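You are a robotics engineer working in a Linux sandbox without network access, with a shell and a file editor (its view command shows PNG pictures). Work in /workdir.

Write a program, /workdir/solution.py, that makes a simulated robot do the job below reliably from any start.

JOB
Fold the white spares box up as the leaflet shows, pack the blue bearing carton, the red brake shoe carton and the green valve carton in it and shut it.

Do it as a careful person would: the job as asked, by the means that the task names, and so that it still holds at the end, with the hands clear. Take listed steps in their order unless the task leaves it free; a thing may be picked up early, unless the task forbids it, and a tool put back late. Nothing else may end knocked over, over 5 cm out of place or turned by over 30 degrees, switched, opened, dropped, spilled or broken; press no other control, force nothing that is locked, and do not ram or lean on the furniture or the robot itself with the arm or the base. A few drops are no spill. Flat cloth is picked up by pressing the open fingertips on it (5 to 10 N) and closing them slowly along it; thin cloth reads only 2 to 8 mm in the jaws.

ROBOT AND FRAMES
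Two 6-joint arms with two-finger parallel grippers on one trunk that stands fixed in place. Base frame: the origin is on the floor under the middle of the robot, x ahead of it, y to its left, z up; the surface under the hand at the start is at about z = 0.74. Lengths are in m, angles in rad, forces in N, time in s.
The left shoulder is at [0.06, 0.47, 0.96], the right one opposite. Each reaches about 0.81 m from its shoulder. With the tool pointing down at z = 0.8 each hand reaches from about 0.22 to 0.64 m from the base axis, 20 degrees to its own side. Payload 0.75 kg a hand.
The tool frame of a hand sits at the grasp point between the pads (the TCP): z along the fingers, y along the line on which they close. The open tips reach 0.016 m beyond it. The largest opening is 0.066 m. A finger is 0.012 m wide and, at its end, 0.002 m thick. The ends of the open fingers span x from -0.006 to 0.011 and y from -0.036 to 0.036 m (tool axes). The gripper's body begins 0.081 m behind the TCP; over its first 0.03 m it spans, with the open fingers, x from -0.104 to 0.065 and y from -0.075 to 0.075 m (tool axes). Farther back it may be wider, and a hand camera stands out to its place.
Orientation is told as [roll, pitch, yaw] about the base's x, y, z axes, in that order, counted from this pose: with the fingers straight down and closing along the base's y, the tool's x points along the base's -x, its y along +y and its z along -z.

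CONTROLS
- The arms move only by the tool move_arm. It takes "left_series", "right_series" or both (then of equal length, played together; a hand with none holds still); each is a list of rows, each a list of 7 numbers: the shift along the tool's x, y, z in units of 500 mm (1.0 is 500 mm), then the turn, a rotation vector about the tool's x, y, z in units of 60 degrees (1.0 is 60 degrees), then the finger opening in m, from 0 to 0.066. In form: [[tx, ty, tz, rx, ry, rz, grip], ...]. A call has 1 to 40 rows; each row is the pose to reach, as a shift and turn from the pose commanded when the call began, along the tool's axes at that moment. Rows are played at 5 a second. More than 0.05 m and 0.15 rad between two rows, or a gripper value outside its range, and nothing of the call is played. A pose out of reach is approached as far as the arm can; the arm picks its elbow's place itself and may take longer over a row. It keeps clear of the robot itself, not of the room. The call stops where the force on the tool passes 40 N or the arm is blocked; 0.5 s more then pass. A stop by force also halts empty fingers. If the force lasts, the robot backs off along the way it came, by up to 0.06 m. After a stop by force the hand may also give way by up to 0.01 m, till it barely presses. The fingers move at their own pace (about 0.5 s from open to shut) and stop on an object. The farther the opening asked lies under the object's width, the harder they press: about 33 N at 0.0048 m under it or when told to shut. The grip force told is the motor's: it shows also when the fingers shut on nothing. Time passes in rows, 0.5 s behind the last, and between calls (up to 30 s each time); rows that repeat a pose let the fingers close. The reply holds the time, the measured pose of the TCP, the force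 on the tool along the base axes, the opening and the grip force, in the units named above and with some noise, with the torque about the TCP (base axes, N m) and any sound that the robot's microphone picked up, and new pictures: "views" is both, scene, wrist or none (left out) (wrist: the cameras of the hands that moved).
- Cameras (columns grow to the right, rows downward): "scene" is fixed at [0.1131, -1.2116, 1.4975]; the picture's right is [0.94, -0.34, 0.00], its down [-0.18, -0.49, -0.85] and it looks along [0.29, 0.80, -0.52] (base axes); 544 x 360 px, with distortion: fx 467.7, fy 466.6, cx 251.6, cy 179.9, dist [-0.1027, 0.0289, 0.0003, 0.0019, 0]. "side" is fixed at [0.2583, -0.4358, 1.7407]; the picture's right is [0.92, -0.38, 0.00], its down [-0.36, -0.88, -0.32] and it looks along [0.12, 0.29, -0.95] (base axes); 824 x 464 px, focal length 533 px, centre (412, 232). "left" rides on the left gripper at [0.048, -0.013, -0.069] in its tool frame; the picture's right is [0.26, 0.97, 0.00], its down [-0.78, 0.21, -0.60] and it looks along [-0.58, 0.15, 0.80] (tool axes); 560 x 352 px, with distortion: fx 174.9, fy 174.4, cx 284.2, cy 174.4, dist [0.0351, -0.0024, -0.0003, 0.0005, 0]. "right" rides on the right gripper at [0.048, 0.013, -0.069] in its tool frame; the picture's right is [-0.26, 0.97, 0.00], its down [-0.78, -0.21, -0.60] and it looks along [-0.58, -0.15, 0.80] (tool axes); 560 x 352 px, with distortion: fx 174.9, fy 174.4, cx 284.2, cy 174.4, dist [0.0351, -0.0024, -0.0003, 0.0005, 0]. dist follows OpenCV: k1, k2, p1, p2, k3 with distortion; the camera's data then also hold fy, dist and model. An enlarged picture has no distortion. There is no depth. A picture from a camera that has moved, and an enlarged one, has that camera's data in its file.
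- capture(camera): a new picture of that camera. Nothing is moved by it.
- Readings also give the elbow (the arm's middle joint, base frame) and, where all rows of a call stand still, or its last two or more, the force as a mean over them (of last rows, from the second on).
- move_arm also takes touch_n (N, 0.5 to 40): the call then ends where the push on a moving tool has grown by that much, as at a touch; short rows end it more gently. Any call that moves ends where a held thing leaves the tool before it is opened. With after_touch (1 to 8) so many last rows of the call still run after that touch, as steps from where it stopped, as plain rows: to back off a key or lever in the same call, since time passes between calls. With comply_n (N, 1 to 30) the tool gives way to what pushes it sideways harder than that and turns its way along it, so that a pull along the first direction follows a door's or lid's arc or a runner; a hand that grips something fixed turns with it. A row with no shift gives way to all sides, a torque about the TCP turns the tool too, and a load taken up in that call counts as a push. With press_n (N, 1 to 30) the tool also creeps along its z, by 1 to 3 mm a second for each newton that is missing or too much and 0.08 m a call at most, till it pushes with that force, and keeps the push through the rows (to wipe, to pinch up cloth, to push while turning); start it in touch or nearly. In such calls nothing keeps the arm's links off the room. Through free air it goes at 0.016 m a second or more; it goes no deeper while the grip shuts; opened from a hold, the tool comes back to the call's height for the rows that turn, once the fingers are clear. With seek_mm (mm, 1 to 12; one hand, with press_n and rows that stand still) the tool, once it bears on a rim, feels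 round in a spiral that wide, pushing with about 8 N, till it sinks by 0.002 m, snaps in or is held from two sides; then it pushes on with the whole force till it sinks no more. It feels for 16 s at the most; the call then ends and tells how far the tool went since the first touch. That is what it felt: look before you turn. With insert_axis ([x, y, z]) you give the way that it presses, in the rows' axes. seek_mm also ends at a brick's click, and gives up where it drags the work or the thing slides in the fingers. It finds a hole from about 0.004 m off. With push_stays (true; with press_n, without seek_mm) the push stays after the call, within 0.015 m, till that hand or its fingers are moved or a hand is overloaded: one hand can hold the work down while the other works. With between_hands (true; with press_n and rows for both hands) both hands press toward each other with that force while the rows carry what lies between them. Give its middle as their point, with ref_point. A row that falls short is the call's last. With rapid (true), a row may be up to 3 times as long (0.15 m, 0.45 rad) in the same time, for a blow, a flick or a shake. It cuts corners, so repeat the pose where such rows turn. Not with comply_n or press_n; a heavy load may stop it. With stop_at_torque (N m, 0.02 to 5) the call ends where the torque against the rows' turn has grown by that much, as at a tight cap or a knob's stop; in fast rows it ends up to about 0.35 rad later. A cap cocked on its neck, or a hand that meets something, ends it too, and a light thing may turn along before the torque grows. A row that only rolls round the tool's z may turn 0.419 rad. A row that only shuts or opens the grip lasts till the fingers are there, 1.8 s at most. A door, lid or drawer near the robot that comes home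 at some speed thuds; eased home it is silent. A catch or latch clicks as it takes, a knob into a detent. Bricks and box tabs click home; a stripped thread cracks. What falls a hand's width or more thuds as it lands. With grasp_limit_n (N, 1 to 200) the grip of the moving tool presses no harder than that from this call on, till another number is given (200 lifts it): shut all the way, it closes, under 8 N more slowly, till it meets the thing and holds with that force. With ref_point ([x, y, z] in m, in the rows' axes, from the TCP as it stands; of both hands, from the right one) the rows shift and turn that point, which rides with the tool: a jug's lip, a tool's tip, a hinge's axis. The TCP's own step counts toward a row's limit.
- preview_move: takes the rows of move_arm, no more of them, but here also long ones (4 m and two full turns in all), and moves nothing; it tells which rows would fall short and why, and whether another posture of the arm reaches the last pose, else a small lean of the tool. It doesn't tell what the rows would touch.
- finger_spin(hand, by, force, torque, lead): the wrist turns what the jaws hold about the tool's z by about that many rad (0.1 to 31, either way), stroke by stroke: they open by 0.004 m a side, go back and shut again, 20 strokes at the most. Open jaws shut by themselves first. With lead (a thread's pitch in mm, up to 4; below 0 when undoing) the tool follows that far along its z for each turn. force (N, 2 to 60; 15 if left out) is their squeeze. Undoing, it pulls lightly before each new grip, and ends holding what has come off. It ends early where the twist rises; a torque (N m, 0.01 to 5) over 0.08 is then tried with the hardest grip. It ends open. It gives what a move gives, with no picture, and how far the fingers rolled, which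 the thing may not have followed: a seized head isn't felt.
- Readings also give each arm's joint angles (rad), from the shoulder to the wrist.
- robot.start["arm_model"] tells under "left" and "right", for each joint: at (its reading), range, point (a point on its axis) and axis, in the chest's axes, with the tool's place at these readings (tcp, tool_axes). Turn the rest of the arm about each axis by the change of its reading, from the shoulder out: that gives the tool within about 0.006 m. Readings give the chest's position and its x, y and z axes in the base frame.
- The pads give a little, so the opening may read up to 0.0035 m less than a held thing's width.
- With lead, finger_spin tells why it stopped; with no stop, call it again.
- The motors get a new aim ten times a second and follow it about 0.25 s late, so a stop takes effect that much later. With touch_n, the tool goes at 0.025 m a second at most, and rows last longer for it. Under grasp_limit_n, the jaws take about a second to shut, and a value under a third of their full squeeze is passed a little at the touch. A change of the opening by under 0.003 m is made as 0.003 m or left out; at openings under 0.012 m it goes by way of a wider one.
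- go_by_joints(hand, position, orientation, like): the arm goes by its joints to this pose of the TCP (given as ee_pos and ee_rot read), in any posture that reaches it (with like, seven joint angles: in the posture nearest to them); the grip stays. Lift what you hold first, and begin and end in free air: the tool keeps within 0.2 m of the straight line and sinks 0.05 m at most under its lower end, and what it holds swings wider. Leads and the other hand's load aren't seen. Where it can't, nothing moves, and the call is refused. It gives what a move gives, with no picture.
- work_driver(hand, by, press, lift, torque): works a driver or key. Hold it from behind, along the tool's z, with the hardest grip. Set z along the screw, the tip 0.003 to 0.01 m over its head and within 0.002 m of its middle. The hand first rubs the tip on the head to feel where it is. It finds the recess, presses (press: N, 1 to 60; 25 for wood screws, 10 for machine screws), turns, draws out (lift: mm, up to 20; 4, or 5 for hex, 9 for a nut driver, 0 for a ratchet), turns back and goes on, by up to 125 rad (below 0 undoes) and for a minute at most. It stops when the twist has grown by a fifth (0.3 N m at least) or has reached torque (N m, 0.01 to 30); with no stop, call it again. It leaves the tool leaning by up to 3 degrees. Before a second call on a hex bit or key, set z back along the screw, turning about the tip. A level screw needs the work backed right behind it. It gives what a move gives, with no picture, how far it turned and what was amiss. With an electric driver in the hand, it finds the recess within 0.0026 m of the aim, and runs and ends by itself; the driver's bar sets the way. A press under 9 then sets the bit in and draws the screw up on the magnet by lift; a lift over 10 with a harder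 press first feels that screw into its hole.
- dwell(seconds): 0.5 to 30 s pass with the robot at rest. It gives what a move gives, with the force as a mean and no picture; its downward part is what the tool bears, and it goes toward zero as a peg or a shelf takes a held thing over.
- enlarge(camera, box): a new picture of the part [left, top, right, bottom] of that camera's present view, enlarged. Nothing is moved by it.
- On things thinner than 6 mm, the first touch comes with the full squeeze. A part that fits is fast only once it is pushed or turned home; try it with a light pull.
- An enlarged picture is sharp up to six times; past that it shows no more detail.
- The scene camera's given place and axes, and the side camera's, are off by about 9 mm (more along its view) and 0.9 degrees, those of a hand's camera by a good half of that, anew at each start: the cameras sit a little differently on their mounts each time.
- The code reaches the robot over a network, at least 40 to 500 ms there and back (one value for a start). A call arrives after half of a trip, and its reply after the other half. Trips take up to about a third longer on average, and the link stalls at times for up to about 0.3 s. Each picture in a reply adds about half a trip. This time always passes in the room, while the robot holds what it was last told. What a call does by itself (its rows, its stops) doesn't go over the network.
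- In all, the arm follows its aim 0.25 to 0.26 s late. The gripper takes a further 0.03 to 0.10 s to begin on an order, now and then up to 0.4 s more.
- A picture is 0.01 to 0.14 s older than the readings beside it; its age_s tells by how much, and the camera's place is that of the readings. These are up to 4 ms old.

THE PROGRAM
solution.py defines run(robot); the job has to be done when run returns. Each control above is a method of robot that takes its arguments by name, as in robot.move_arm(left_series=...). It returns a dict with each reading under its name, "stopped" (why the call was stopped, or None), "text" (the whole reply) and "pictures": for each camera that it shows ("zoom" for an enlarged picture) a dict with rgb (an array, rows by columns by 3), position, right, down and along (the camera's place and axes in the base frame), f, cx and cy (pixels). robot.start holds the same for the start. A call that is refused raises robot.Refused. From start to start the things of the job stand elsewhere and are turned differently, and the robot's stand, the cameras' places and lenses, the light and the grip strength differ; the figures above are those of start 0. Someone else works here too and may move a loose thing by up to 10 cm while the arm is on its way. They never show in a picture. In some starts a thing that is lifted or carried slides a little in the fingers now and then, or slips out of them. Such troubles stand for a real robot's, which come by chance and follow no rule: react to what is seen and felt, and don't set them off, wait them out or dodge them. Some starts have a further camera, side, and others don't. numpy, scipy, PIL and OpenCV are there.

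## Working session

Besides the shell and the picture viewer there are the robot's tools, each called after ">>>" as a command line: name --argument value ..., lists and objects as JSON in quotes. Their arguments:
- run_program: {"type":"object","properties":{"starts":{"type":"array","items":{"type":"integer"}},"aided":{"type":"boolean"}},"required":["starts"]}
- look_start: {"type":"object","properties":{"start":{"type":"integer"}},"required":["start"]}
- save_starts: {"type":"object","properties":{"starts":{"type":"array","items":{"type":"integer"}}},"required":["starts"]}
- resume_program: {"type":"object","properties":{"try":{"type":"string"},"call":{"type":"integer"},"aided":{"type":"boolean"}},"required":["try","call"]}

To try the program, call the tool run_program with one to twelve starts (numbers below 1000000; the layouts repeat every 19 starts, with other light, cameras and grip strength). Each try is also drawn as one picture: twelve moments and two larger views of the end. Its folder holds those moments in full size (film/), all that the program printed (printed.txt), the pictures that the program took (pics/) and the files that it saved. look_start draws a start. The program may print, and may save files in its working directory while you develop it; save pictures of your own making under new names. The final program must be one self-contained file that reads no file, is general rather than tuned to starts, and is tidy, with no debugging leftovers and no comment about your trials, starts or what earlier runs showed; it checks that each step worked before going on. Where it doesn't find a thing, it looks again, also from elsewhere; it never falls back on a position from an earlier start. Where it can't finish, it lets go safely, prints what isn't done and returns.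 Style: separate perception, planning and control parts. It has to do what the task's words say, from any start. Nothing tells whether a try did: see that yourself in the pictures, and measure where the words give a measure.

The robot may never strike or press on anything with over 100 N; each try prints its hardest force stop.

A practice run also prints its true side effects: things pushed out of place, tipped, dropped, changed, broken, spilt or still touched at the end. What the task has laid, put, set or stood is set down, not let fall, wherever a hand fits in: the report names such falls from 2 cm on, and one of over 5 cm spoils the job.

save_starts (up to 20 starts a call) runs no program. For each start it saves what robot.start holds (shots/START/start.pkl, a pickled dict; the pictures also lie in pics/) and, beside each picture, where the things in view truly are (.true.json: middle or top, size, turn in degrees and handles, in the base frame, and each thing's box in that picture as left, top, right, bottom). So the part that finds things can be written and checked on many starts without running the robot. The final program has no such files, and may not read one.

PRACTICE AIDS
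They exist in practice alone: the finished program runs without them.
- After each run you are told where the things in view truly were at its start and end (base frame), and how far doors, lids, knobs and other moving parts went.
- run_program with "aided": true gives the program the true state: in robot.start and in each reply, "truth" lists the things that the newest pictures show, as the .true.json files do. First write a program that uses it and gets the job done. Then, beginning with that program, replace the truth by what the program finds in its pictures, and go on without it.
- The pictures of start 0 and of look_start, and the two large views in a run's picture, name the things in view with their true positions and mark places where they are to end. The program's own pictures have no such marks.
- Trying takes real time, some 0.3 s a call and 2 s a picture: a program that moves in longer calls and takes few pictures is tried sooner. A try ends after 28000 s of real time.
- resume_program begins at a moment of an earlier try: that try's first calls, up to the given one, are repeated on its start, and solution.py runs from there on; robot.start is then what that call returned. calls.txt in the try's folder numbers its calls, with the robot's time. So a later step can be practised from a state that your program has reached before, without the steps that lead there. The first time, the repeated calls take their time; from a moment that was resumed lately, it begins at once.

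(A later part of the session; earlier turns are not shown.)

```bash
cd /workdir && cat src/c_percept.py
```

```text
# ======================================================================================
# Perception
# ======================================================================================

WOOD_TINT = 0.63
CAMERA_PLAY = np.array([0.4 * MM] * 3 + [0.12 * DEG] * 3)
CELL = 3 * MM
GRID = np.stack(np.meshgrid(np.arange(0.0, 0.85, CELL), np.arange(-0.8, 0.6, CELL), [TABLE], indexing="ij"), -1)[:, :, 0]


def disc(radius):
    return cv2.getStructuringElement(cv2.MORPH_ELLIPSE, (2 * radius + 1,) * 2)


def cells(points):
    """Column and row in the table's grid."""
    return ((points - GRID[0, 0]) / CELL)[..., 1::-1]


def white_of(picture):
    """The colour that a camera gives to white card, from a picture that shows some."""
    rgb = cv2.blur(np.float32(picture["rgb"]), (5, 5)).reshape(-1, 3)
    rgb = rgb[rgb.max(1) < 248]
    white = np.median(rgb[rgb.min(1) >= np.percentile(rgb.min(1), 94)], 0)
    return white / white.mean()


class View:
    """A picture of a hand camera, with the camera's pose and the joint readings that go with it."""

    def __init__(self, picture, white, chain, q):
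        self.lens, self.q, self.pose = picture, q, chain.camera_pose(q, chain.errors)
        self.rgb = np.float32(picture["rgb"] / white)
        smooth = cv2.GaussianBlur(self.rgb, (0, 0), 1.0)
        level = np.percentile(smooth.max(2), 90)
        self.rgb, self.smooth = self.rgb / level, smooth / level
        self.white = self.rgb[..., 2] - WOOD_TINT * self.rgb[..., 0]
        dark = cv2.morphologyEx(np.uint8(self.smooth.max(2) < 0.3), cv2.MORPH_OPEN, disc(3))
        self.clear = np.float32(1 - cv2.dilate(dark, disc(3)))

    def project(self, points, camera=None):
        """Pixels of points; those that the lens does not take in come to lie far outside the picture."""
        camera, lens = self.pose if camera is None else camera, self.lens
        local = (points - camera[:3, 3]) @ camera[:3, :3]
        x, y = (local[..., i] / np.maximum(local[..., 2], 1e-4) for i in (0, 1))
        k1, k2, p1, p2, k3 = lens.get("dist", np.zeros(5))
        r2 = np.minimum(x * x + y * y, 4.0)
        gain = 1 + r2 * (k1 + r2 * (k2 + r2 * k3))
        x, y = x * gain + 2 * p1 * x * y + p2 * (r2 + 2 * x * x), y * gain + 2 * p2 * x * y + p1 * (r2 + 2 * y * y)
        pixels = np.stack([lens["cx"] + lens["f"] * x, lens["cy"] + lens.get("fy", lens["f"]) * y], -1) - 0.5
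        return np.where(r2[..., None] < 4.0, pixels, -999.0)

    def flatten(self, image, height=0.0):
        """An image laid onto the table's grid, as if all that it shows lay at this height."""
        return pick(image, self.project(GRID + height * EZ))


def pick(image, pixels):
    """Values of an image at a two-dimensional array of pixels; zero outside it."""
    if not pixels.size:
        return np.zeros(pixels.shape[:2], np.float32)
    return cv2.remap(np.float32(image), np.float32(pixels), None, cv2.INTER_LINEAR)


def panel_features():
    """Bounding planes of every panel, which of them are cut edges, and points spread along all edges."""
    planes = np.tile([0.0, 0.0, 1.0, -9.0], (len(PANELS), 10, 1))
    cut, samples = np.zeros(planes.shape[:2], bool), []
    for index, (name, panel) in enumerate(PANELS.items()):
        hinged = [other for other in PANELS.values() if other.parent == name or (other is panel and panel.parent)]
        planes[index, :2] = [0, 0, 1, -CARD], [0, 0, -1, 0]
        for side, (a, b) in enumerate(zip(panel.outline, np.roll(panel.outline, -1, 0)), 2):
            length, tangent = np.linalg.norm(b - a), unit(b - a)
            normal = cross(tangent, EZ)
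            planes[index, side] = [*normal, -normal @ a]
            cut[index, side] = not any(abs(([a, b] - other.crease) @ other.outward).max() < MM for other in hinged)
            for run in np.linspace(3 * MM, length - 3 * MM, int(length / (7 * MM))):
                for face in (-1, 1, 0) if cut[index, side] else (-1, 1):
                    samples.append([index, face, *(a + run * tangent + face * CARD / 2 * EZ), *tangent])
    return planes, cut, np.array(samples)


class Shape:
    """The box at a given pose and given crease angles."""

    PLANES, CUT, SAMPLES = panel_features()
    CARRIES = {name: np.array([name in lineage(other) for other in PANELS]) for name in PANELS}

    def __init__(self, place, angles):
        self.pose, self.angles = place, angles
        self.frames = np.array([place @ folded(name, angles) for name in PANELS])

    def bent(self, angles):
        return Shape(self.pose, {**self.angles, **angles})

    def corners(self):
        return [apply(frame, panel.outline) for frame, panel in zip(self.frames, PANELS.values())]

    def cast(self, eye, points):
        """For the rays from the eye through the points: whether they meet a white face, and at what share of the way."""
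        normals = self.PLANES[..., :3] @ self.frames[:, :3, :3].transpose(0, 2, 1)
        height = np.einsum("psi,pi->ps", normals, eye - self.frames[:, :3, 3]) + self.PLANES[..., 3]
        rays = np.float32(points - eye).T
        white, nearest = np.zeros(len(points), bool), np.full(len(points), np.inf, np.float32)
        for normal, above, cut in zip(np.float32(normals), np.float32(height), self.CUT):
            rate = normal @ rays + np.float32(1e-12)
            share = -above[:, None] / rate
            entries = np.where(rate < 0, share, 0)
            entry = entries.max(0)
            hit = (entry < np.where(rate < 0, np.inf, share).min(0)) & (entry < nearest)
            nearest[hit], white[hit] = entry[hit], ~cut[entries[:, hit].argmax(0)]
        return white, nearest


class Edges:
    """The edges of a shape that a view should show: steps from white card to something else, and dark cuts on white."""

    PROBES = np.array([-3.5, -0.4, 0.4, 3.5])
    TAPS = np.arange(-8, 9) / 2
    STEP = np.float32(-TAPS * np.exp(-TAPS ** 2 / 4) / 3.9)[None]
    LINE = np.float32((TAPS ** 2 / 2 - 1) * np.exp(-TAPS ** 2 / 4) / 3.4)[None]

    def __init__(self, shape, view, panels):
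        self.view, eye = view, view.pose[:3, 3]
        samples = shape.SAMPLES[panels[shape.SAMPLES[:, 0].astype(int)]]
        panel, frames = samples[:, 0].astype(int), shape.frames[samples[:, 0].astype(int)]
        point = np.einsum("nij,nj->ni", frames[:, :3, :3], samples[:, 2:5]) + frames[:, :3, 3]
        tangent = np.einsum("nij,nj->ni", frames[:, :3, :3], samples[:, 5:])
        across = cross(tangent, point - eye)
        across /= np.linalg.norm(across, axis=1, keepdims=True)
        pixel = view.project(point)
        along = view.project(point + MM * tangent) - pixel
        normal = along[:, ::-1] * [1, -1] / (np.linalg.norm(along, axis=1, keepdims=True) + 1e-9)
        scale = np.sum((view.project(point + MM * across) - pixel) * normal, 1) / MM
        keep = np.flatnonzero(pick(view.clear, pixel[:, None] + normal[:, None] * self.PROBES[:, None]).min(1) > 0.9)
        probes = point[keep, None] + (across[keep] / scale[keep, None])[:, None] * self.PROBES[:, None]
        white, share = (part.reshape(-1, 4) for part in shape.cast(eye, probes.reshape(-1, 3)))
        pattern = white @ [8, 4, 2, 1]
        usable = np.where(samples[keep, 1] == 0, pattern == 9, (pattern == 12) | (pattern == 3))
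        usable &= share[:, 1:3].min(1) > 0.975
        keep, self.sign = keep[usable], (1 * white[:, 0] - white[:, 3])[usable]
        self.panel, self.point, self.pixel, self.normal = panel[keep], point[keep], pixel[keep], normal[keep]
        self.gradient = across[keep] * scale[keep, None]

    def match(self, reach):
        """How many pixels off each edge is found, and how distinct it is, from 0 to 1."""
        if not len(self.point):
            return np.zeros(0), np.zeros(0)
        offsets = np.arange(-reach - 4, reach + 4.1, 0.5)
        pixels = self.pixel[:, None] + self.normal[:, None] * offsets[:, None]
        profile, window = pick(self.view.white, pixels), np.ones((1, 11), np.uint8)
        step = self.sign[:, None] * cv2.filter2D(profile, -1, self.STEP)
        line = 2 * cv2.filter2D(profile, -1, self.LINE - self.LINE.mean())
        contrast = np.where(self.sign[:, None] == 0, line, step) * cv2.erode(pick(self.view.clear, pixels), window[:, :5])
        level = np.maximum(cv2.dilate(profile, window), 0.09)
        contrast, level, offsets = contrast[:, 8:-8], level[:, 8:-8], offsets[8:-8]
        peaks = (contrast[:, 1:-1] >= contrast[:, :-2]) & (contrast[:, 1:-1] > contrast[:, 2:])
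        merit = peaks * (contrast / np.sqrt(level) * (1 - 0.4 * abs(offsets) / reach))[:, 1:-1]
        rows, best = np.arange(len(merit)), merit.argmax(1) + 1
        before, peak, after = (contrast[rows, best + i] for i in (-1, 0, 1))
        fine = 0.25 * (after - before) / np.maximum(2 * peak - before - after, 1e-6)
        return offsets[best] + np.clip(fine, -0.25, 0.25), (merit.max(1) > 0) * np.clip(peak / level[rows, best] * 5 - 1, 0, 1)

    def found(self):
        return self.match(2.0)[1]


EVERY_PANEL = np.ones(len(PANELS), bool)


def refine(shape, views, reaches, place_spread, angle_spread, camera_spread, panels=EVERY_PANEL):
    """Fit the box's place and crease angles, and the poses of the views, to the edges that the views show.

    The spreads tell how far each may be off. Gives the new shape and the last normal matrix; views change in place.
    """
    names = list(angle_spread)
    spread = np.r_[place_spread, list(angle_spread.values()), np.tile(camera_spread, len(views))]
    moved, first = np.zeros(len(spread)), 3 + len(names)
    for reach in reaches:
        rows, misses, trust = [], [], []
        for number, view in enumerate(views):
            edges = Edges(shape, view, panels)
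            row = np.zeros((len(edges.point), len(spread)))
            row[:, :2] = edges.gradient[:, :2]
            row[:, 2] = cross(edges.point - shape.pose[:3, 3], edges.gradient)[:, 2]
            for column, name in enumerate(names, 3):
                crease = shape.frames[list(PANELS).index(name)] @ PANELS[name].frame()
                turn = -cross(edges.point - crease[:3, 3], edges.gradient) @ crease[:3, 1]
                row[:, column] = turn * shape.CARRIES[name][edges.panel]
            row[:, first + 6 * number:][:, :6] = -np.c_[edges.gradient, cross(edges.point - view.pose[:3, 3], edges.gradient)]
            miss, distinct = edges.match(reach)
            rows, misses, trust = rows + [row], misses + [miss], trust + [distinct]
        rows, misses, trust = np.vstack(rows), np.concatenate(misses), np.concatenate(trust)
        step = np.zeros(len(spread))
        for noise in np.geomspace(reach, max(0.6, reach / 6), 6):
            weights = trust / (noise ** 2 + (misses - rows @ step) ** 2) / 3
            normal = rows.T @ (rows * weights[:, None])
            step = np.linalg.solve(normal + np.diag(spread ** -2.0), rows.T @ (weights * misses) - moved / spread ** 2)
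        moved += step
        shape = Shape(nudged(shape.pose, np.r_[step[:2], 0, 0, 0, step[2]]),
                      {**shape.angles, **{name: shape.angles[name] + change for name, change in zip(names, step[3:])}})
        for view, change in zip(views, step[first:].reshape(-1, 6)):
            view.pose = nudged(view.pose, change)
    return shape, normal


def support(shape, views, panels=EVERY_PANEL):
    """How many of the shape's edge points the views bear out, and how many they should."""
    found = np.concatenate([Edges(shape, view, panels).found() for view in views])
    return found.sum(), len(found)


def search_table(shape, views):
    """The shape moved to where on the whole table its silhouette fits the views best."""
    maps = [view.flatten(np.clip((view.smooth[..., 2] / (view.smooth[..., 0] + 0.02) - 0.83) / 0.08, -1, 1) * view.clear *
                         np.clip(view.smooth[..., 0] / 0.7, 0, 1)) for view in views]
    middle = np.round(cells(shape.pose[:3, 3])).astype(int)
    half, best = int(0.39 / CELL), (-np.inf, shape.pose)
    for yaw in np.arange(-60, 61, 3) * DEG:
        place = pose(GRID[middle[1], middle[0]], rot(EZ * yaw))
        corners, score = Shape(place, shape.angles).corners(), 0
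        for view, evidence in zip(views, maps):
            eye, inside = view.pose[:3, 3], np.zeros((2 * half + 1,) * 2, np.uint8)
            for points in corners:
                shadow = eye + (points - eye) * (eye[2] - TABLE) / np.maximum(eye[2] - points[:, 2:], 0.03)
                cv2.fillConvexPoly(inside, np.int32(np.round(cells(shadow) - middle + half)), 1)
            score = score + cv2.filter2D(evidence, -1, np.float32(3.0 * inside - 2.0 * cv2.dilate(inside, disc(6))),
                                         borderType=cv2.BORDER_CONSTANT)
        row, column = np.unravel_index(score.argmax(), score.shape)
        if score.max() > best[0]:
            best = score.max(), pose(GRID[row, column], place[:3, :3])
    return Shape(best[1], shape.angles)


def track(shape, views, outcomes):
    """The shape fitted to the views, after work that may have left the creases at any of these sets of angles."""
    moving = np.any([shape.CARRIES[name] for name in outcomes[0]] + [~EVERY_PANEL], 0)
    shape = refine(shape, views, (16, 12, 8, 5, 3), [0.015, 0.015, 5 * DEG], {}, CAMERA_PLAY, ~moving)[0]

    def merit(candidate):
        found, expected = support(candidate, views, moving)
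        return found / (expected + 10)

    shape = max(map(shape.bent, outcomes), key=merit)
    loose = {name: 1.5 * DEG for name, angle in shape.angles.items() if angle} | dict.fromkeys(outcomes[0], 4 * DEG)
    return refine(shape, views, (4, 3, 2), [5 * MM, 5 * MM, 2 * DEG], loose, CAMERA_PLAY)[0]


def fits(shape, views, share=0.7, least=50):
    found, expected = support(shape, views)
    return found >= max(least, share * expected)


def locate_camera(shape, view):
    """Pose of a view's camera in the box frame and the covariance of that pose, or None if the box does not fit."""
    view = copy.copy(view)
    shape, normal = refine(shape, [view], (20, 16, 12, 8, 5, 3, 2), [1e-6] * 3, {}, [0.015] * 3 + [0.07] * 3)
    if not fits(shape, [view], 0.85):
        return None
    axes = np.kron(np.eye(2), shape.pose[:3, :3].T)
    return inverse(shape.pose) @ view.pose, axes @ np.linalg.inv(normal[3:, 3:] + 10 * np.eye(6)) @ axes.T


def find_fingertips(views, chain):
    """Pixels of the two open fingertips: the outermost points of what is dark in every view."""
    brightest = np.sort([view.rgb.max(2) for view in views], 0)[-2]
    fine = cv2.resize(brightest, None, fx=3, fy=3, interpolation=cv2.INTER_CUBIC)
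    dark = (np.argwhere(fine < 0.55)[:, ::-1] - 1) / 3
    tips = []
    for corner in chain.TIP + chain.CORNERS:
        pixel, ahead = views[0].project(np.array([corner, corner + 0.01 * EZ]), chain.mount)
        near = dark[np.linalg.norm(dark - pixel, axis=1) < 30]
        if not len(near):
            raise Trouble("a fingertip does not show in its hand's camera")
        run = near @ unit(ahead - pixel)
        tips.append(near[run > run.max() - 0.8].mean(0) + 0.8 * unit(ahead - pixel))
    return np.array(tips)


def fit_arms(chains, sightings, place):
    """Set the errors of both arms from sightings (hand, view, camera pose in the box frame, its covariance).

    Gives the box's pose and how badly each sighting fits.
    """
    whiteners = [np.linalg.inv(np.linalg.cholesky(covariance + np.diag(CAMERA_PLAY ** 2))) for *_, covariance in sightings]
    loads = [chains[hand].load(view.q) for hand, view, *_ in sightings]

    def unpack(x):
        return dict(zip(HANDS, x[3:].reshape(2, -1) * Chain.SPREAD)), nudged(place, np.r_[x[:2], 0, 0, 0, x[2]])

    def misfits(x):
        errors, box = unpack(x)
        return np.array([whitener @ pose_gap(seen, inverse(box) @ chains[hand].camera_pose(view.q, errors[hand], load))
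                         for (hand, view, seen, _), whitener, load in zip(sightings, whiteners, loads)])

    x = least_squares(lambda x: np.r_[misfits(x).ravel(), x], np.zeros(3 + 2 * len(Chain.SPREAD)),
                      loss="soft_l1", f_scale=3, ftol=1e-4).x
    errors, box = unpack(x)
    for hand, chain in chains.items():
        chain.errors = errors[hand]
    return box, np.linalg.norm(misfits(x), axis=1)


def fit_tip(chain, views):
    """Set where the fingers end, from where the calibrated camera sees them."""
    seen, camera = find_fingertips(views, chain), nudged(chain.mount, chain.errors[18:])
    chain.tip = least_squares(lambda tip: (views[0].project(tip + chain.CORNERS, camera) - seen).ravel(), chain.TIP).x


def coloured(view, colour):
    red, green, blue = view.smooth.transpose(2, 0, 1)
    return np.uint8({"red": (red > 1.6 * green + 0.04) & (green < 1.25 * blue + 0.02),
                     "green": green > 1.1 * np.maximum(red, blue) + 0.03,
                     "blue": blue > np.maximum(1.2 * red, 1.1 * green) + 0.04,
                     "wood": (abs(blue - WOOD_TINT * red) < 0.09 * red) & (abs(green - 0.8 * red) < 0.07 * red) & (red > 0.35),
                     }[colour])


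def contents(view, place):
    """For each carton that a view from above shows in the box, the cells that it covers, in the box frame."""
    local, found = apply(inverse(place), GRID)[..., :2], {}
    for colour in CARTONS:
        shows = (view.flatten(coloured(view, colour), 0.02) > 0.5) & np.all(abs(local) < [0.12, 0.095], -1)
        shows = cv2.morphologyEx(np.uint8(shows), cv2.MORPH_OPEN, disc(1)) > 0
        if shows.sum() * CELL ** 2 > 2e-4:
            found[colour] = local[shows]
    return found


def patches(view, colour):
    """Points over the table where the view shows a patch of this colour that could be a carton."""
    flat = np.uint8(view.flatten(coloured(view, colour), 0.015) > 0.5)
    _, _, stats, middles = cv2.connectedComponentsWithStats(cv2.morphologyEx(flat, cv2.MORPH_CLOSE, disc(2)))
    return [GRID[round(row), round(column)] + 0.015 * EZ for (column, row), area in zip(middles[1:], stats[1:, 4] * CELL ** 2)
            if 3e-4 < area < 8e-3]


def fit_carton(view, colour, near):
    """The carton whose outline matches the coloured patch at a point of an enlarged view, or None."""
    mask = cv2.morphologyEx(coloured(view, colour), cv2.MORPH_CLOSE, disc(3))
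    middle = tuple(map(float, view.project(near)))
    pixel = np.linalg.norm(near - view.pose[:3, 3]) / view.lens["f"]
    hulls = [cv2.convexHull(contour) for contour in cv2.findContours(mask, cv2.RETR_EXTERNAL, cv2.CHAIN_APPROX_SIMPLE)[0]]
    hulls = [hull for hull in hulls if cv2.pointPolygonTest(hull, middle, True) * pixel > -0.01]
    if not hulls:
        return None
    hull = max(hulls, key=cv2.contourArea)
    patch, pale = cv2.fillConvexPoly(np.zeros_like(mask), hull, 1) > 0, (view.white > 0.17) & (mask == 0)
    if pale[patch].mean() < 0.08:
        return None
    # Where fingers hide the carton or glare pales it, it may reach beyond the patch.
    veiled = cv2.morphologyEx(np.uint8(patch | pale | (view.clear == 0)), cv2.MORPH_OPEN, disc(4))
    beyond = cv2.distanceTransform(1 - veiled, cv2.DIST_L2, 5)
    directions = ray(np.arange(0, 360, 10) * DEG)
    extent = (hull[:, 0] @ directions).max(0)

    def misses(x, size):
        corners = view.project(Carton(*x, size).corners)
        spill = np.maximum(extent - (corners @ directions).max(0) + MM / pixel, 0)
        return pixel * np.r_[spill, pick(beyond, (2 * corners + corners[:, None]) / 3).ravel()]

    def slopes(x, size):
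        return np.transpose([(misses(x + step, size) - misses(x - step, size)) / (2 * step.max())
                             for step in np.diag([0.4 * MM, 0.4 * MM, 0.01])])

    a, b, c = CARTONS[colour]
    for size in (a, b, c), (a, c, b), (b, c, a):
        best = min((least_squares(misses, [*near[:2], yaw], slopes, x_scale=[1, 1, 30], args=(size,), max_nfev=20)
                    for yaw in np.arange(4) * np.pi / 4), key=lambda fit: fit.cost)
        if best.fun.max() < 4 * MM:
            carton = Carton(*best.x, size)
            whole = cv2.convexHull(np.float32(view.project(carton.corners)))
            return carton if cv2.contourArea(hull) > 0.6 * cv2.contourArea(whole) else None
    return None


def room_around(views, carton):
    """For each cell of the table's grid, how far it is from anything but bare table and this carton."""
    bare = np.uint8(np.any([view.flatten(coloured(view, "wood")) > 0.5 for view in views], 0))
    own = cv2.fillConvexPoly(np.zeros_like(bare), cv2.convexHull(np.int32(np.round(cells(carton.corners)))), 1)
    bare = cv2.morphologyEx(bare | cv2.dilate(own, disc(5)), cv2.MORPH_CLOSE, disc(2))
    return cv2.distanceTransform(bare, cv2.DIST_L2, 5) * CELL
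```

```bash
cd /workdir && cat src/d_control.py src/e_a_plan.py
```

```text
# ======================================================================================
# Control
# ======================================================================================

DOWN = np.diag([-1.0, 1.0, -1.0])


def read_pose(reply, hand):
    roll, pitch, yaw = reply[hand + "_ee_rot"]
    return pose(reply[hand + "_ee_pos"], rot(EZ * yaw) @ rot(EY * pitch) @ rot(EX * roll) @ DOWN)


class Arm:
    """One arm: what it reads, what it was told, and how far its soft joints trail."""

    SAG = np.array([0, -0.0007, 0, 0, -0.008, 0])
    FRICTION = np.array([0.002, 0.007, 0.009, 0.004, 0.004, 0.003])
    LOAD_FRICTION = np.array([0, 0.0008, 0, 0, 0, 0])
    STIFFNESS = np.array([50.0, 280.0, 240.0, 80.0, 45.0, 12.0])

    def __init__(self, name, start, picture):
        self.name = name
        chest = pose(start["chest position"], np.array(start["chest axes"]).T)
        camera = pose(picture["position"], orthonormal(np.array([picture[axis] for axis in ("right", "down", "along")]).T))
        self.chain = Chain(start["arm_model"][name], chest, inverse(read_pose(start, name)) @ camera)
        self.white = None
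        self.read(start)
        self.grip = float(np.clip(self.opening, 0, OPEN))
        self.restart()

    def read(self, reply):
        self.reading = read_pose(reply, self.name)
        self.opening = reply[self.name + "_opening"]
        self.force = np.array(reply[self.name + "_wrist_force"])
        self.squeeze = reply[self.name + "_grasp_force"]
        q = np.array(reply[self.name + "_joint angles"])[Chain.JOINTS]
        tool, points, axes = self.chain.links(q)
        jacobian = cross(axes, tool[:3, 3] - points).T
        self.q = q + jacobian.T @ np.linalg.solve(jacobian @ jacobian.T + 0.01 * np.eye(3), (self.reading - tool)[:3, 3])

    def restart(self):
        """The robot takes the measured pose as the commanded one."""
        self.aim = self.reading
        self.wanted_q = self.q
        self.sense = np.zeros(6)
        self.push = np.zeros(3)
        self.trims = 0

    def trim(self):
        """In free air: average the misses since the last restart into the commanded pose. Gives the change."""
        self.trims += 1
        change = pose_gap(self.reading, self.chain.links(self.wanted_q)[0]) / self.trims
        self.aim = nudged(self.aim, change)
        self.wanted_q = self.wanted_q + (self.q - self.wanted_q) / self.trims
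        return np.linalg.norm(change[:3]) + 0.1 * np.linalg.norm(change[3:])

    @property
    def tip(self):
        return self.chain.tip_pose(self.q)

    @property
    def wanted(self):
        return self.chain.tip_pose(self.wanted_q)

    def row(self, q, grip, push, origin):
        """The row that brings the joints to q and the tip to push, led by as much as they will trail."""
        self.sense = np.clip(self.sense + (q - self.wanted_q) / 0.002, -1, 1)
        load = self.chain.load(q)
        lead = self.SAG * load + self.sense * (self.FRICTION + self.LOAD_FRICTION * abs(load))
        tool, points, axes = self.chain.links(q)
        lead += cross(axes, apply(tool, Chain.TIP) - points) @ push / self.STIFFNESS
        gap = pose_gap(self.chain.links(q + lead)[0], self.aim)
        self.aim = nudged(self.aim, gap / max(1, np.linalg.norm(gap[:3]) / 0.049, np.linalg.norm(gap[3:]) / 0.148))
        self.wanted_q, self.grip, self.push = q, grip, push
        step = inverse(origin) @ self.aim
        return [*map(float, step[:3, 3] / 0.5), *map(float, rotvec(step[:3, :3]) / (60 * DEG)), float(grip)]

    def grasp_axes(self, along, closing):
        """Tool orientation for these fingers, of the two possible the one that leaves the wrist least rolled."""
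        axes = tool_axes(along, closing)
        outward = unit([1.0, -np.sign(self.chain.points[0, 1]), 0.0])
        return axes if axes[:, 0] @ (outward + EZ) < 0 else tool_axes(along, -closing)

    def outward(self, point):
        """The level direction from the shoulder to a point."""
        return unit((point - self.chain.points[0]) * [1, 1, 0])

    def reaches(self, tip):
        """Whether the tip gets there with the elbow and the wrist still bent."""
        q, miss = self.chain.solve(tip, self.chain.rest)
        return miss < MM and q[2] > 0.65 and q[4] > 0.2 and bool(np.all(abs(q[:, None] - self.chain.limits) > 0.03))


class Way:
    """A waypoint: true pose of the tip frame, finger opening, and the force that the tip is to exert."""

    def __init__(self, tip, grip, push=(0.0, 0.0, 0.0)):
        self.tip, self.grip, self.push = tip, float(np.clip(grip, 0, OPEN)), np.array(push, float)


class Rig:
    """The robot: turns waypoints into rows and keeps the readings."""

    def __init__(self, robot):
        self.robot = robot
        self.clicks = 0
        self.arms = {hand: Arm(hand, robot.start, robot.start["pictures"][hand]) for hand in HANDS}

    def call(self, control, **arguments):
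        try:
            reply = getattr(self.robot, control)(**arguments)
        except self.robot.Refused as refusal:
            raise Trouble(f"the robot refuses: {refusal}") from refusal
        self.clicks += str(reply.get("heard", "")).count("click")
        if "left_ee_pos" in reply:
            for arm in self.arms.values():
                arm.read(reply)
        return reply

    def plan(self, hand, ways, step, turn):
        """Joint readings, opening and push for each row along straight lines through the waypoints."""
        arm = self.arms[hand]
        tip, q, push, rows = arm.wanted, arm.wanted_q, arm.push, []
        for way in ways:
            gap = pose_gap(way.tip, tip)
            lengths = np.linalg.norm([gap[:3], gap[3:], way.push - push], axis=1) / [step, turn, 4.0]
            count = max(1, int(np.ceil(lengths.max())))
            for part in np.arange(1, count + 1) / count:
                q, miss = arm.chain.solve(nudged(tip, gap * part), q)
                if miss > 3 * MM:
                    raise Trouble(f"the {hand} hand cannot reach {way.tip[:3, 3].round(3)}")
                rows.append((q, way.grip, push + (way.push - push) * part))
            tip, push = way.tip, way.push
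        return rows

    def move(self, left=None, right=None, step=0.04, turn=0.13, carrying=False, **options):
        """Move through the waypoints. Card that slackens in the jaws stops a call, too; then the move is taken up again."""
        plans = {hand: self.plan(hand, ways, step, turn) for hand, ways in zip(HANDS, (left, right)) if ways}
        first, count, pauses = 0, max(map(len, plans.values())), 0
        while first < count:
            for hand, rows in plans.items():
                arm, origin = self.arms[hand], self.arms[hand].aim
                options[hand + "_series"] = [arm.row(*rows[min(i, len(rows) - 1)], origin)
                                             for i in range(first, min(count, first + 40))]
            reply = self.call("move_arm", **options)
            stop = reply["stopped"]
            short = [hand for hand in plans if any(key.startswith(hand + " hand out of reach") for key in reply)]
            for hand in HANDS if stop else short:
                arm = self.arms[hand]
                plans.setdefault(hand, [(arm.wanted_q, arm.grip, arm.push)])
                arm.restart()
            slack = re.search(r"row (\d+).*held thing left", stop or "")
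            if short or (stop and (carrying or not slack or pauses > 5)):
                raise Trouble(stop or f"the {short[0]} hand falls short")
            first = min(first + int(slack[1]), count - 1) if stop else first + 40
            pauses += bool(stop)

    def travel(self, **ways):
        """Move through free air, and make good what the hands miss their last waypoints by."""
        for _ in range(3):
            self.move(**ways)
            if max([self.arms[hand].trim() for hand in ways]) < 5 * MM:
                return
            ways = {hand: path[-1:] for hand, path in ways.items()}

    def let_go(self):
        """Ease the jaws open and draw both hands back and up, as far as that goes."""
        for hand, arm in self.arms.items():
            for shift in (0 * EZ, 0.02 * EZ - 0.05 * arm.tip[:3, 2], 0.06 * EZ - 0.03 * arm.outward(arm.tip[:3, 3])):
                with contextlib.suppress(Trouble):
                    if arm.tip[2, 3] < TABLE + 0.2:
                        self.move(**{hand: [Way(pose(shift) @ arm.tip, arm.opening + 0.012)] * 2}, step=0.015,
                                  grasp_limit_n=200)

    def wait(self, seconds):
        self.call("dwell", seconds=seconds)

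    def view(self, hand, part=None):
        """A new picture of a hand's camera, or of a part of it, enlarged."""
        reply = self.call("capture", camera=hand) if part is None else self.call("enlarge", camera=hand, box=part)
        picture, arm = reply["pictures"][hand if part is None else "zoom"], self.arms[hand]
        if arm.white is None:
            arm.white = white_of(picture)
        return View(picture, arm.white, arm.chain, arm.q)


# ======================================================================================
# Planning
# ======================================================================================
# The box is worked at three places that suit the arms' reach: at the first the right hand gets at all walls, at the
# second at the lid's wings and flap, and at the third the left hand gets at the front wall and the inside.

FOLDING_PLACE = pose([0.41, -0.235, TABLE])
LID_PLACE = pose([0.43, -0.115, TABLE], rot(EZ * -6 * DEG))
PACKING_PLACE = pose([0.378, -0.085, TABLE], rot(EZ * 11 * DEG))
BERTHS = {"green": (-0.022, -0.042), "blue": (-0.032, 0.026), "red": (0.034, 0.014)}


def outcomes(degrees):
    """All sets of crease angles that can be put together from these choices for each crease."""
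    return [dict(zip(degrees, np.multiply(each, DEG))) for each in itertools.product(*degrees.values())]


def least_lean(arm, tip_at):
    """The smallest lean at which the arm reaches a pose, which is given as a function of the lean."""
    for lean in np.arange(0, 50, 3) * DEG:
        if arm.reaches(tip_at(lean)):
            return lean
    raise Trouble(f"the {arm.name} hand does not reach that far")


def in_reach(spots, arm, margin=0.0):
    """Whether the arm gets to these spots with its fingers straight down."""
    return np.linalg.norm((spots - arm.chain.points[0])[..., :2], axis=-1) < 0.58 - margin


def crowds(spots, place, margin=0.0):
    """Whether a carton at these spots is too near to a box at this place for the hand to take it."""
    local = apply(inverse(place), spots)
    return (abs(local[..., 0]) < 0.165 + margin) & (local[..., 1] < 0.145 + margin)


def astray(covered):
    """The shift that gets a carton that covers these points in the box clear of the lid's wings and flap."""
    return np.maximum([-0.091, -0.083] - covered.min(0), 0) + np.minimum([0.091, 0.068] - covered.max(0), 0)


def handy_spot(room, carton, arm, place):
    """The spot to slide a carton to: in reach, clear of the box and of all else, by a short and open way."""
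    good = in_reach(GRID, arm, 0.025) & ~crowds(GRID, place, 0.025) & (room > 0.04)
    spots = GRID[good]
    if not len(spots):
        raise Trouble("the table has no room for a carton")
    shares = np.linspace(0.3, 1, 12)[:, None, None]
    columns, rows = np.moveaxis(np.round(cells(carton.spot + shares * (spots - carton.spot))).astype(int), -1, 0)
    cost = (np.linalg.norm(spots - carton.spot, axis=1) + 10 * np.maximum(0.04 - room[rows, columns].min(0), 0) +
            2 * np.maximum(0.06 - room[good], 0))
    return spots[cost.argmin()]
```

```bash
cd /workdir && cat src/e_survey.py src/g_job.py src/dev.py
```

```text
# ======================================================================================
# Looking around
# ======================================================================================

FLAT = {name: 0.0 for name in PANELS}


def aloft(point, lean=0.0, sideways=0.0, roll=0.0, arm=None):
    """Waypoint with open fingers that point down, leaning away from the arm's shoulder and across that way."""
    outward = EX if arm is None else arm.outward(point)
    return Way(pose(point, rot(cross(outward, EZ) * lean + outward * sideways) @ rot(EZ * roll) @ DOWN), OPEN)


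PARKED = {"left": aloft([0.30, 0.30, TABLE + 0.27]), "right": aloft([0.32, -0.42, TABLE + 0.27])}


def sight_blank(rig, hand, shape, count):
    """Look at the flat blank from many postures of one arm."""
    arm, dice = rig.arms[hand], np.random.default_rng(count)
    low, high = {"left": ((0.28, -0.10, 0.09), (0.48, 0.10, 0.20)), "right": ((0.29, -0.42, 0.07), (0.52, 0.0, 0.20))}[hand]
    middle = -np.sign(arm.chain.points[0, 1]) * 45 * DEG
    probe, sightings = rig.view(hand), []
    for roll in middle + np.linspace(-80, 80, count) * DEG:
        choices = []
        for _ in range(60):
            way = aloft(dice.uniform(low, high) + TABLE * EZ, *dice.uniform((-25, -30), (35, 30)) * DEG, roll, arm)
            if arm.reaches(way.tip):
                probe.pose = way.tip @ pose(-Chain.TIP) @ arm.chain.mount
                choices.append((len(Edges(shape, probe, EVERY_PANEL).point), way))
                if choices[-1][0] > 130:
                    break
        rig.move(**{hand: [max(choices, key=lambda choice: choice[0])[1]] * 2})
        view = rig.view(hand)
        camera = locate_camera(shape, view) or locate_camera(search_table(shape, [view]), view)
        if camera:
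            sightings.append((hand, view, *camera))
    return sightings


def calibrate(rig):
    """Find the blank and learn from it how far the hands truly lie from their readings."""
    chains = {hand: arm.chain for hand, arm in rig.arms.items()}
    shape = Shape(pose([0.42, -0.1, TABLE]), FLAT)
    for count in (12, 13, 14):
        sightings = []
        for hand, y in (("right", -0.15), ("left", 0.04)):
            rig.move(**{**{other: [PARKED[other]] for other in HANDS}, hand: [aloft([0.31, y, TABLE + 0.29])]})
            if hand == "right":
                shape = search_table(shape, [rig.view(hand)])
            sightings += sight_blank(rig, hand, shape, count)
        views = {hand: [view for name, view, *_ in sightings if name == hand] for hand in HANDS}
        if min(map(len, views.values())) < 7:
            continue
        place, misfits = fit_arms(chains, sightings, shape.pose)
        if np.percentile(misfits, 85) < 5:
            for hand in HANDS:
                fit_tip(chains[hand], views[hand])
            return Shape(place, FLAT)
    raise Trouble("the flat box is not to be found")


class Box:
    """What is known of the box, and the looks that keep it up to date."""

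    LOOKOUTS = (((-0.085, -0.05), 0, 10), ((0.0, -0.13), 90, 8), ((0.02, -0.03), 0, 5), ((-0.02, -0.22), 60, 5))

    def __init__(self, rig, shape):
        self.rig, self.shape = rig, shape

    @property
    def pose(self):
        return self.shape.pose

    @property
    def angles(self):
        return self.shape.angles

    def expect(self, **degrees):
        self.shape = self.shape.bent({name: angle * DEG for name, angle in degrees.items()})

    def survey(self, outcomes=({},)):
        """Look at the whole box from above, from two places or, if it does not show as thought, from more."""
        views, middle = [], np.clip(self.pose[:3, 3], (0.37, -0.25, TABLE), (0.43, -0.08, TABLE))
        height = max(0.15, np.vstack(self.shape.corners())[:, 2].max() - TABLE + 0.06)
        for offset, roll, lean in self.LOOKOUTS:
            axes = rot(EZ * roll * DEG) @ rot(-EY * lean * DEG) @ DOWN
            self.rig.move([PARKED["left"]], [Way(pose(middle + [*offset, height], axes), OPEN)] * 2)
            views.append(self.rig.view("right"))
            if len(views) > 1:
                if self.adopt(self.shape, views, outcomes) or self.adopt(search_table(self.shape, views), views, outcomes):
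                    return
                height = max(height, 0.22)
        raise Trouble("the box is not to be made out")

    def adopt(self, guess, views, outcomes=({},)):
        views = [copy.copy(view) for view in views]
        shape = track(guess, views, outcomes)
        if fits(shape, views):
            self.shape = shape
        return self.shape is shape

    def confirm(self, hand):
        """Make sure, from where a hand is, that the box has stayed put."""
        views = [self.rig.view(hand)]
        shape = refine(self.shape, views, (5, 3, 2), [0.7 * MM, 0.7 * MM, 0.3 * DEG], {}, CAMERA_PLAY)[0]
        if not fits(shape, views, 0.4, 0):
            raise Trouble("the box has moved")
        self.shape = shape


class Finder:
    """Finds cartons: on the table with the left hand's camera, in the box with the right one's."""

    LOOKOUTS = (aloft([0.35, 0.16, TABLE + 0.24]), aloft([0.50, 0.20, TABLE + 0.20], roll=-15 * DEG),
                aloft([0.37, 0.03, TABLE + 0.17], roll=-75 * DEG), aloft([0.28, 0.06, TABLE + 0.18]),
                aloft([0.42, 0.34, TABLE + 0.22]))

    def __init__(self, rig):
        self.rig = rig

    def glimpse(self, colour, near, radius):
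        """The carton, if it shows within this radius of a point from where the hand is."""
        view = self.rig.view("left")
        spots = sorted(patches(view, colour), key=lambda spot: np.linalg.norm(spot - near))
        for spot in [spot for spot in spots if np.linalg.norm(spot - near) < radius][:3]:
            pixels = view.project(spot + 0.065 * np.array([EX, EY, -EX, -EY]))
            part = np.clip([pixels.min(0), pixels.max(0)], 0, view.white.shape[::-1])
            carton = fit_carton(self.rig.view("left", part.ravel().tolist()), colour, spot)
            if carton:
                return carton
        return None

    def find(self, colour):
        for lookout in self.LOOKOUTS:
            self.rig.move([lookout] * 2, [PARKED["right"]])
            carton = self.glimpse(colour, np.array([0.46, 0.08, TABLE]), 0.42)
            if carton:
                return carton
        raise Trouble(f"the {colour} carton is not to be found")

    def look_into(self, place):
        """What lies in the box, as the right hand's camera shows it between the fingers."""
        self.rig.move([PARKED["left"]])
        self.rig.move(right=[Way(place @ pose([0.04, 0.015, 0.23], rot(EX * 8 * DEG) @ DOWN), OPEN)] * 2)
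        return contents(self.rig.view("right"), place)

    def room(self, carton):
        views = []
        for lookout in self.LOOKOUTS[:2]:
            self.rig.move([lookout] * 2)
            views.append(self.rig.view("left"))
        return room_around(views, carton)


# ======================================================================================
# The job
# ======================================================================================


class Job:
    """The steps of the leaflet, each repeated until the pictures show that it has worked."""

    def __init__(self, rig):
        self.rig, self.box, self.place = rig, None, FOLDING_PLACE

    def degrees(self, name):
        return self.box.angles[name] / DEG

    def attempt(self, action):
        try:
            action()
        except Trouble as trouble:
            print(f"Starting this step afresh: {trouble}")
            self.rig.let_go()
            return False
        return True

    def keep_in_place(self, slack):
        for _ in range(4):
            gap = pose_gap(self.place, self.box.pose)
            if max(np.linalg.norm(gap[:3]), 0.15 * abs(gap[5])) < slack:
                return
            self.attempt(lambda: move_box(self.box, self.place))
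            self.box.survey()
            slack += 2 * MM

    def repeat(self, action, done, results, tries, slack=0.018):
        """Do the action until it is done. `results` holds the sets of crease angles that it may end with."""
        for _ in range(tries):
            if not done():
                self.keep_in_place(slack)
                self.attempt(action)
                self.box.survey(results)
        if not done():
            raise Trouble("the card does not stay as it should: " + ", ".join(results[0]))

    def stand_up(self, name, aside, hold, least):
        ears = [ear for ear, panel in PANELS.items() if panel.parent == name]
        results = [result for splay in ((0, -5, -10) if ears else (0,))
                   for result in outcomes({name: range(0, 99, 2)} | dict.fromkeys(ears, [splay]))]
        self.repeat(lambda: Folder(self.box, name, aside).work(hold), lambda: self.degrees(name) > least, results, 10)

    def find_box(self):
        self.box = Box(self.rig, calibrate(self.rig))

    def raise_sides(self):
        self.keep_in_place(8 * MM)
        for name in ("near side", "far side"):
            self.stand_up(name, -0.03, 15, 82)

    def turn_ears_in(self):
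        for name in ("far front ear", "far back ear", "near back ear", "near front ear"):
            self.repeat(lambda: fold_ear(self.box, name), lambda: self.degrees(name) > 82,
                        outcomes({name: range(-12, 105, 2)}), 4)

    def raise_front(self):
        self.stand_up("inner", 0.0, SETTING_TIME, 68)
        self.repeat(lambda: Roller(self.box).work(), lambda: self.degrees("front") > 43, outcomes({"front": range(70)}), 7)

    def make_room(self):
        packer = Packer(self.box)
        for colour in CARTONS:
            for _ in range(3):
                carton = packer.finder.find(colour)
                if not crowds(carton.spot, PACKING_PLACE):
                    break
                self.attempt(lambda: packer.shift(colour, carton, PACKING_PLACE))
        self.place = PACKING_PLACE

    def lock_front(self):
        sprung = outcomes({"front": range(30, 72), "top": (0, 16, 32), "inner": [80]})
        locked = outcomes({"front": [90], "top": [82], "inner": [98]})
        self.repeat(lambda: Locker(self.box).work(), lambda: self.degrees("front") > 83, locked + sprung, 5, 5 * MM)

    def raise_lid(self):
        self.place = LID_PLACE
        for name, aside in (("near wing", 0.0), ("far wing", 0.0), ("flap", -0.02)):
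            self.stand_up(name, aside, 8, 80)
        self.place = PACKING_PLACE
        self.repeat(lambda: Closer(self.box).raise_lid(), lambda: self.degrees("back") > 27, outcomes({"back": range(60)}), 4, 8 * MM)

    def pack(self):
        packer = Packer(self.box)
        for _ in range(18):
            self.keep_in_place(0.012)
            inside = packer.finder.look_into(self.box.pose)
            strays = [covered for covered in inside.values() if astray(covered).any()]
            missing = [colour for colour in CARTONS if colour not in inside]
            if not strays and not missing:
                return
            if not self.attempt(lambda: packer.tidy(strays[0]) if strays else packer.fetch(missing[0])) or strays:
                self.box.survey()
        raise Trouble("a carton does not get into the box")

    def shut(self):
        self.box.survey(outcomes({"back": range(15, 60)}))
        self.repeat(lambda: Closer(self.box).shut(), lambda: slope("lid", self.box.angles) > 177 * DEG,
                    outcomes({"back": range(29, 90, 3), "lid": range(2, 97, 2)}), 3)


def run(robot):
    job = Job(Rig(robot))
    steps = [("finding the box", job.find_box), ("raising the side walls", job.raise_sides),
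             ("turning the ears in", job.turn_ears_in), ("raising the front wall", job.raise_front),
             ("making room for the box", job.make_room), ("locking the front wall", job.lock_front),
             ("folding the lid up", job.raise_lid), ("packing the cartons", job.pack), ("shutting the box", job.shut)]
    for number, (_, step) in enumerate(steps):
        try:
            step()
        except Trouble as trouble:
            job.rig.let_go()
            print(f"Stopped, as {trouble}. Not done: {', '.join(name for name, _ in steps[number:])}.")
            return
    print("The box is folded, packed and shut.")


import pickle,builtins,time as _time
np.set_printoptions(suppress=True,linewidth=200)
def print(*a,**k):
    with open('out.txt','a') as f: builtins.print(*a,**k,file=f)
def dump(name,x):
    with open(name,'ab') as f: pickle.dump(x,f)
NAMES={'right back ear':'near back ear','right side':'near side','back wall':'back','right lid wing':'near wing','right front ear':'near front ear','lid':'lid','front wall':'front','left back ear':'far back ear','left side':'far side','left lid wing':'far wing','left front ear':'far front ear','inner wall':'inner','wall top':'top','lid flap':'flap'}
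short=lambda n: ''.join(w[0] for w in n.split()) if ' ' in n else n
_Rig=Rig
T0=_time.time()
class Rig(_Rig):
    quiet=False
    def __init__(s,robot):
        global RIG; RIG=s
        _Rig.__init__(s,robot); s.n=0; s.ang={}; s.B=np.eye(4); s.shown={}; s.things={}; s.npic=0
        s.truth(robot.start)
    def truth(s,r):
        T=r.get('truth') or []; A=[];W=[];b=None
        for t in T:
            s.things[t['name']]=t
            if t['name']=='white spares box': b=t; A.append(0); W.append(complex(*t['centre'][:2]))
            elif t['name'][17:] in NAMES: s.ang[NAMES[t['name'][17:]]]=t['now']*DEG
        PV={'back wall':-81.5j,'front wall':81.5j,'right side':-101.5,'left side':101.5}
        for t in T:
            if t['name'][17:] in PV: A.append(PV[t['name'][17:]]*MM); W.append(complex(*t['pivot'][:2]))
        if b:
            A=np.array(A);W=np.array(W); y0=(b['yaw']-180)*DEG
            yaw=wrap(y0+np.clip(wrap(np.angle(((W-W.mean())*np.conj(A-A.mean())).sum())-y0),-.5*DEG,.5*DEG)*(len(A)>2)); c=W.mean()-A.mean()*np.exp(1j*yaw)
            s.B=pose([c.real,c.imag,0.74],rot(EZ*yaw)); s.bs='box %.3f %.3f %.1f'%(c.real,c.imag,yaw/DEG)+(' tilt %s'%b['tilt'] if b['tilt'] else '')
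    def view(s,hand,part=None):
        v=_Rig.view(s,hand,part); v.id=(hand if part is None else 'zoom',s.npic-1); v.hand=hand; v.sense=s.arms[hand].sense; v.wh=s.arms[hand].white; return v
    def call(s,name,**kw):
        r=_Rig.call(s,name,**kw); s.n+=1; s.t=r.get('time',getattr(s,'t',0)); s.truth(r); o=[]; s.npic+=name in('capture','enlarge')
        for h,a in s.arms.items():
            if h+'_series' in kw and not s.quiet:
                Bi=inverse(BOX.pose if 'BOX' in globals() else s.B); f=lambda v:'(%s)'%' '.join('%.0f'%x for x in v)
                o+=[h[0]+f((Bi@a.tip)[:3,3]*1000),'e'+f(Bi[:3,:3]@(a.tip-a.wanted)[:3,3]*1000),'g%.1f/%.0f'%(a.opening*1000,a.squeeze)]+['F%.0f'%np.linalg.norm(a.force)]*int(np.linalg.norm(a.force)>22)
        if hasattr(s,'bs') and (np.abs(pose_gap(s.B,s.shown.get('B',np.eye(4)))*[1,1,1,0,0,.1]).max()>0.002 or 'tilt' in s.bs and r.get('truth')): o.append(s.bs); s.shown['B']=s.B
        for k,v in s.ang.items():
            if abs(v-s.shown.get(k,0))>1.4*DEG: o.append('%s %.0f'%(short(k),v/DEG)); s.shown[k]=v
        for k,t in s.things.items():
            if 'carton' in k and k.split()[0] in ('red','green','blue') and np.abs(np.array(t['centre'])-s.shown.get(k,0)).max()>0.0025:
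                o.append('%s %s %s%s'%(k.split()[0],t['centre'],t['yaw'],' tilt %s'%t['tilt'] if t.get('tilt') else '')); s.shown[k]=np.array(t['centre'])
        if r.get('stopped'): o.append('STOP '+r['stopped'][:110])
        o+=[k+str(r[k]) for k in r if 'out of reach' in k]+[l for l in r.get('text','').split('\n') if 'heard' in l]
        if o: print(s.n,'t%.0f'%s.t,*o)
        dump('log.pkl',dict(n=s.n,name=name,kw=kw,ang=dict(s.ang),B=s.B,wall=_time.time()-T0,cpu=_time.process_time(),arms={h:dict(aim=a.aim,wanted_q=a.wanted_q,q=a.q,sense=a.sense,push=a.push,grip=a.grip,trims=a.trims,white=a.white) for h,a in s.arms.items()},
            box=(BOX.pose,dict(BOX.angles)) if 'BOX' in globals() else None,reply={k:v for k,v in r.items() if k not in('pictures','truth')}))
        return r
def vrec(v): return dict(id=v.id,hand=v.hand,q=v.q,sense=v.sense,white=v.wh)
_fit_arms=fit_arms
def fit_arms(chains,sightings,place):
    box,m=_fit_arms(chains,sightings,place); g=pose_gap(box,RIG.B); RIG.gauge=box@inverse(RIG.B)
    print('CAL gauge',(g[:2]*1000).round(1),round(g[5]/DEG,2),[sum(s[0]==h for s in sightings) for h in HANDS],m.round(1))
    dump('sight.pkl',([(h,vrec(v),T,C) for h,v,T,C in sightings],place,RIG.B)); return box,m
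_calibrate=calibrate
def calibrate(rig):
    rig.quiet=True; sh=_calibrate(rig); rig.quiet=False
    for h,a in rig.arms.items(): print('CAL',h,'tip',(a.chain.tip*1000).round(1),'mount',(a.chain.errors[18:21]*1000).round(1),'joints',(a.chain.errors[:6]/DEG).round(1),'wall %.0f cpu %.0f'%(_time.time()-T0,_time.process_time()))
    dump('cal.pkl',({h:a.chain.__dict__ for h,a in rig.arms.items()},rig.gauge)); return sh
def perr(P):
    g=pose_gap(P,RIG.gauge@RIG.B); return 'err(%.1f %.1f %.1f)'%(g[0]*1000,g[1]*1000,g[5]/DEG) if RIG.ang else 'at(%.3f %.3f %.1f)'%(P[0,3],P[1,3],np.arctan2(P[1,0],P[0,0])/DEG)
_Box=Box
class Box(_Box):
    def __init__(s,*a):
        global BOX; _Box.__init__(s,*a); BOX=s
    def survey(s,worked=({},)):
        s.rig.quiet=True
        try: _Box.survey(s,worked)
        finally: s.rig.quiet=False
    def adopt(s,guess,views,worked=({},)):
        ok=_Box.adopt(s,guess,views,worked); R=s.rig
        dump('looks.pkl',dict(n=R.n,guess=(guess.pose,guess.angles),views=[vrec(v) for v in views],worked=worked,B=R.gauge@R.B,ang=dict(R.ang),out=(s.pose,s.angles),ok=ok))
        print(R.n,' LOOK',ok,'%d/%d'%support(s.shape,views),perr(s.pose),*['%s %.0f/%.0f'%(short(k),v/DEG,R.ang.get(k,0)/DEG) for k,v in s.angles.items() if k in worked[0] or R.ang and abs(v-R.ang.get(k,0))>3*DEG])
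        return ok
_fit_carton=fit_carton
def fit_carton(view,colour,near):
    c=_fit_carton(view,colour,near); t=[t for k,t in RIG.things.items() if k.startswith(colour) and 'carton' in k]
    dump('cartons.pkl',dict(n=RIG.n,view=vrec(view),colour=colour,near=near,t=t))
    print(RIG.n,' CARTON',colour,near.round(3)[:2],c and (c.size*1000,(apply(inverse(BOX.pose),c.spot)[:2]*1000).round())+(('err',((c.spot-apply(RIG.gauge,t[0]['centre']))[:2]*1000).round(1),round(float((np.arctan2(c.pose[1,0],c.pose[0,0])/DEG-t[0]['yaw']+90)%180-90))) if t else ()))
    return c
_contents=contents
def contents(view,place):
    c=_contents(view,place); dump('contents.pkl',dict(n=RIG.n,view=vrec(view),place=place))
    print(RIG.n,' INSIDE',*['%s %d %s %s'%(k,len(v),(v.min(0)*1000).round(),(v.max(0)*1000).round()) for k,v in c.items()]); return c
def _wrap(name):
    f=getattr(Job,name)
    def g(s,*a):
        if 'RES' in globals():
            if not RES.get('on') and name!=RES['step']:
                if s.box is None: s.box=Box(s.rig,Shape(*RES['box']))
                if name=='make_room': s.place=PACKING_PLACE
                return
            RES['on']=True
        print('==',name,'call',s.rig.n,'wall %.0f cpu %.0f'%(_time.time()-T0,_time.process_time())); f(s,*a)
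        if 'RES' in globals() and name==RES['last']: raise Trouble('practice ends')
    setattr(Job,name,g)
for _n in 'find_box raise_sides turn_ears_in raise_front make_room lock_front raise_lid pack shut'.split(): _wrap(_n)
_init=Rig.__init__
def _resumed(s,robot):
    if 'RES' not in globals(): return _init(s,robot)
    st=dict(RES['reply'],**robot.start); st.update(arm_model=RES['AM'],pictures={h:dict(position=[0,0,0],right=EX,down=EY,along=EZ) for h in HANDS}); robot.start.update(st)
    _init(s,robot); s.n=RES['n']; s.ang=RES['ang']; s.shown=dict(s.ang); s.B=RES['B']; s.gauge=RES['gauge']
    for h,a in s.arms.items(): a.chain.__dict__.update(RES['chains'][h]); a.__dict__.update(RES['arms'][h])
Rig.__init__=_resumed
```

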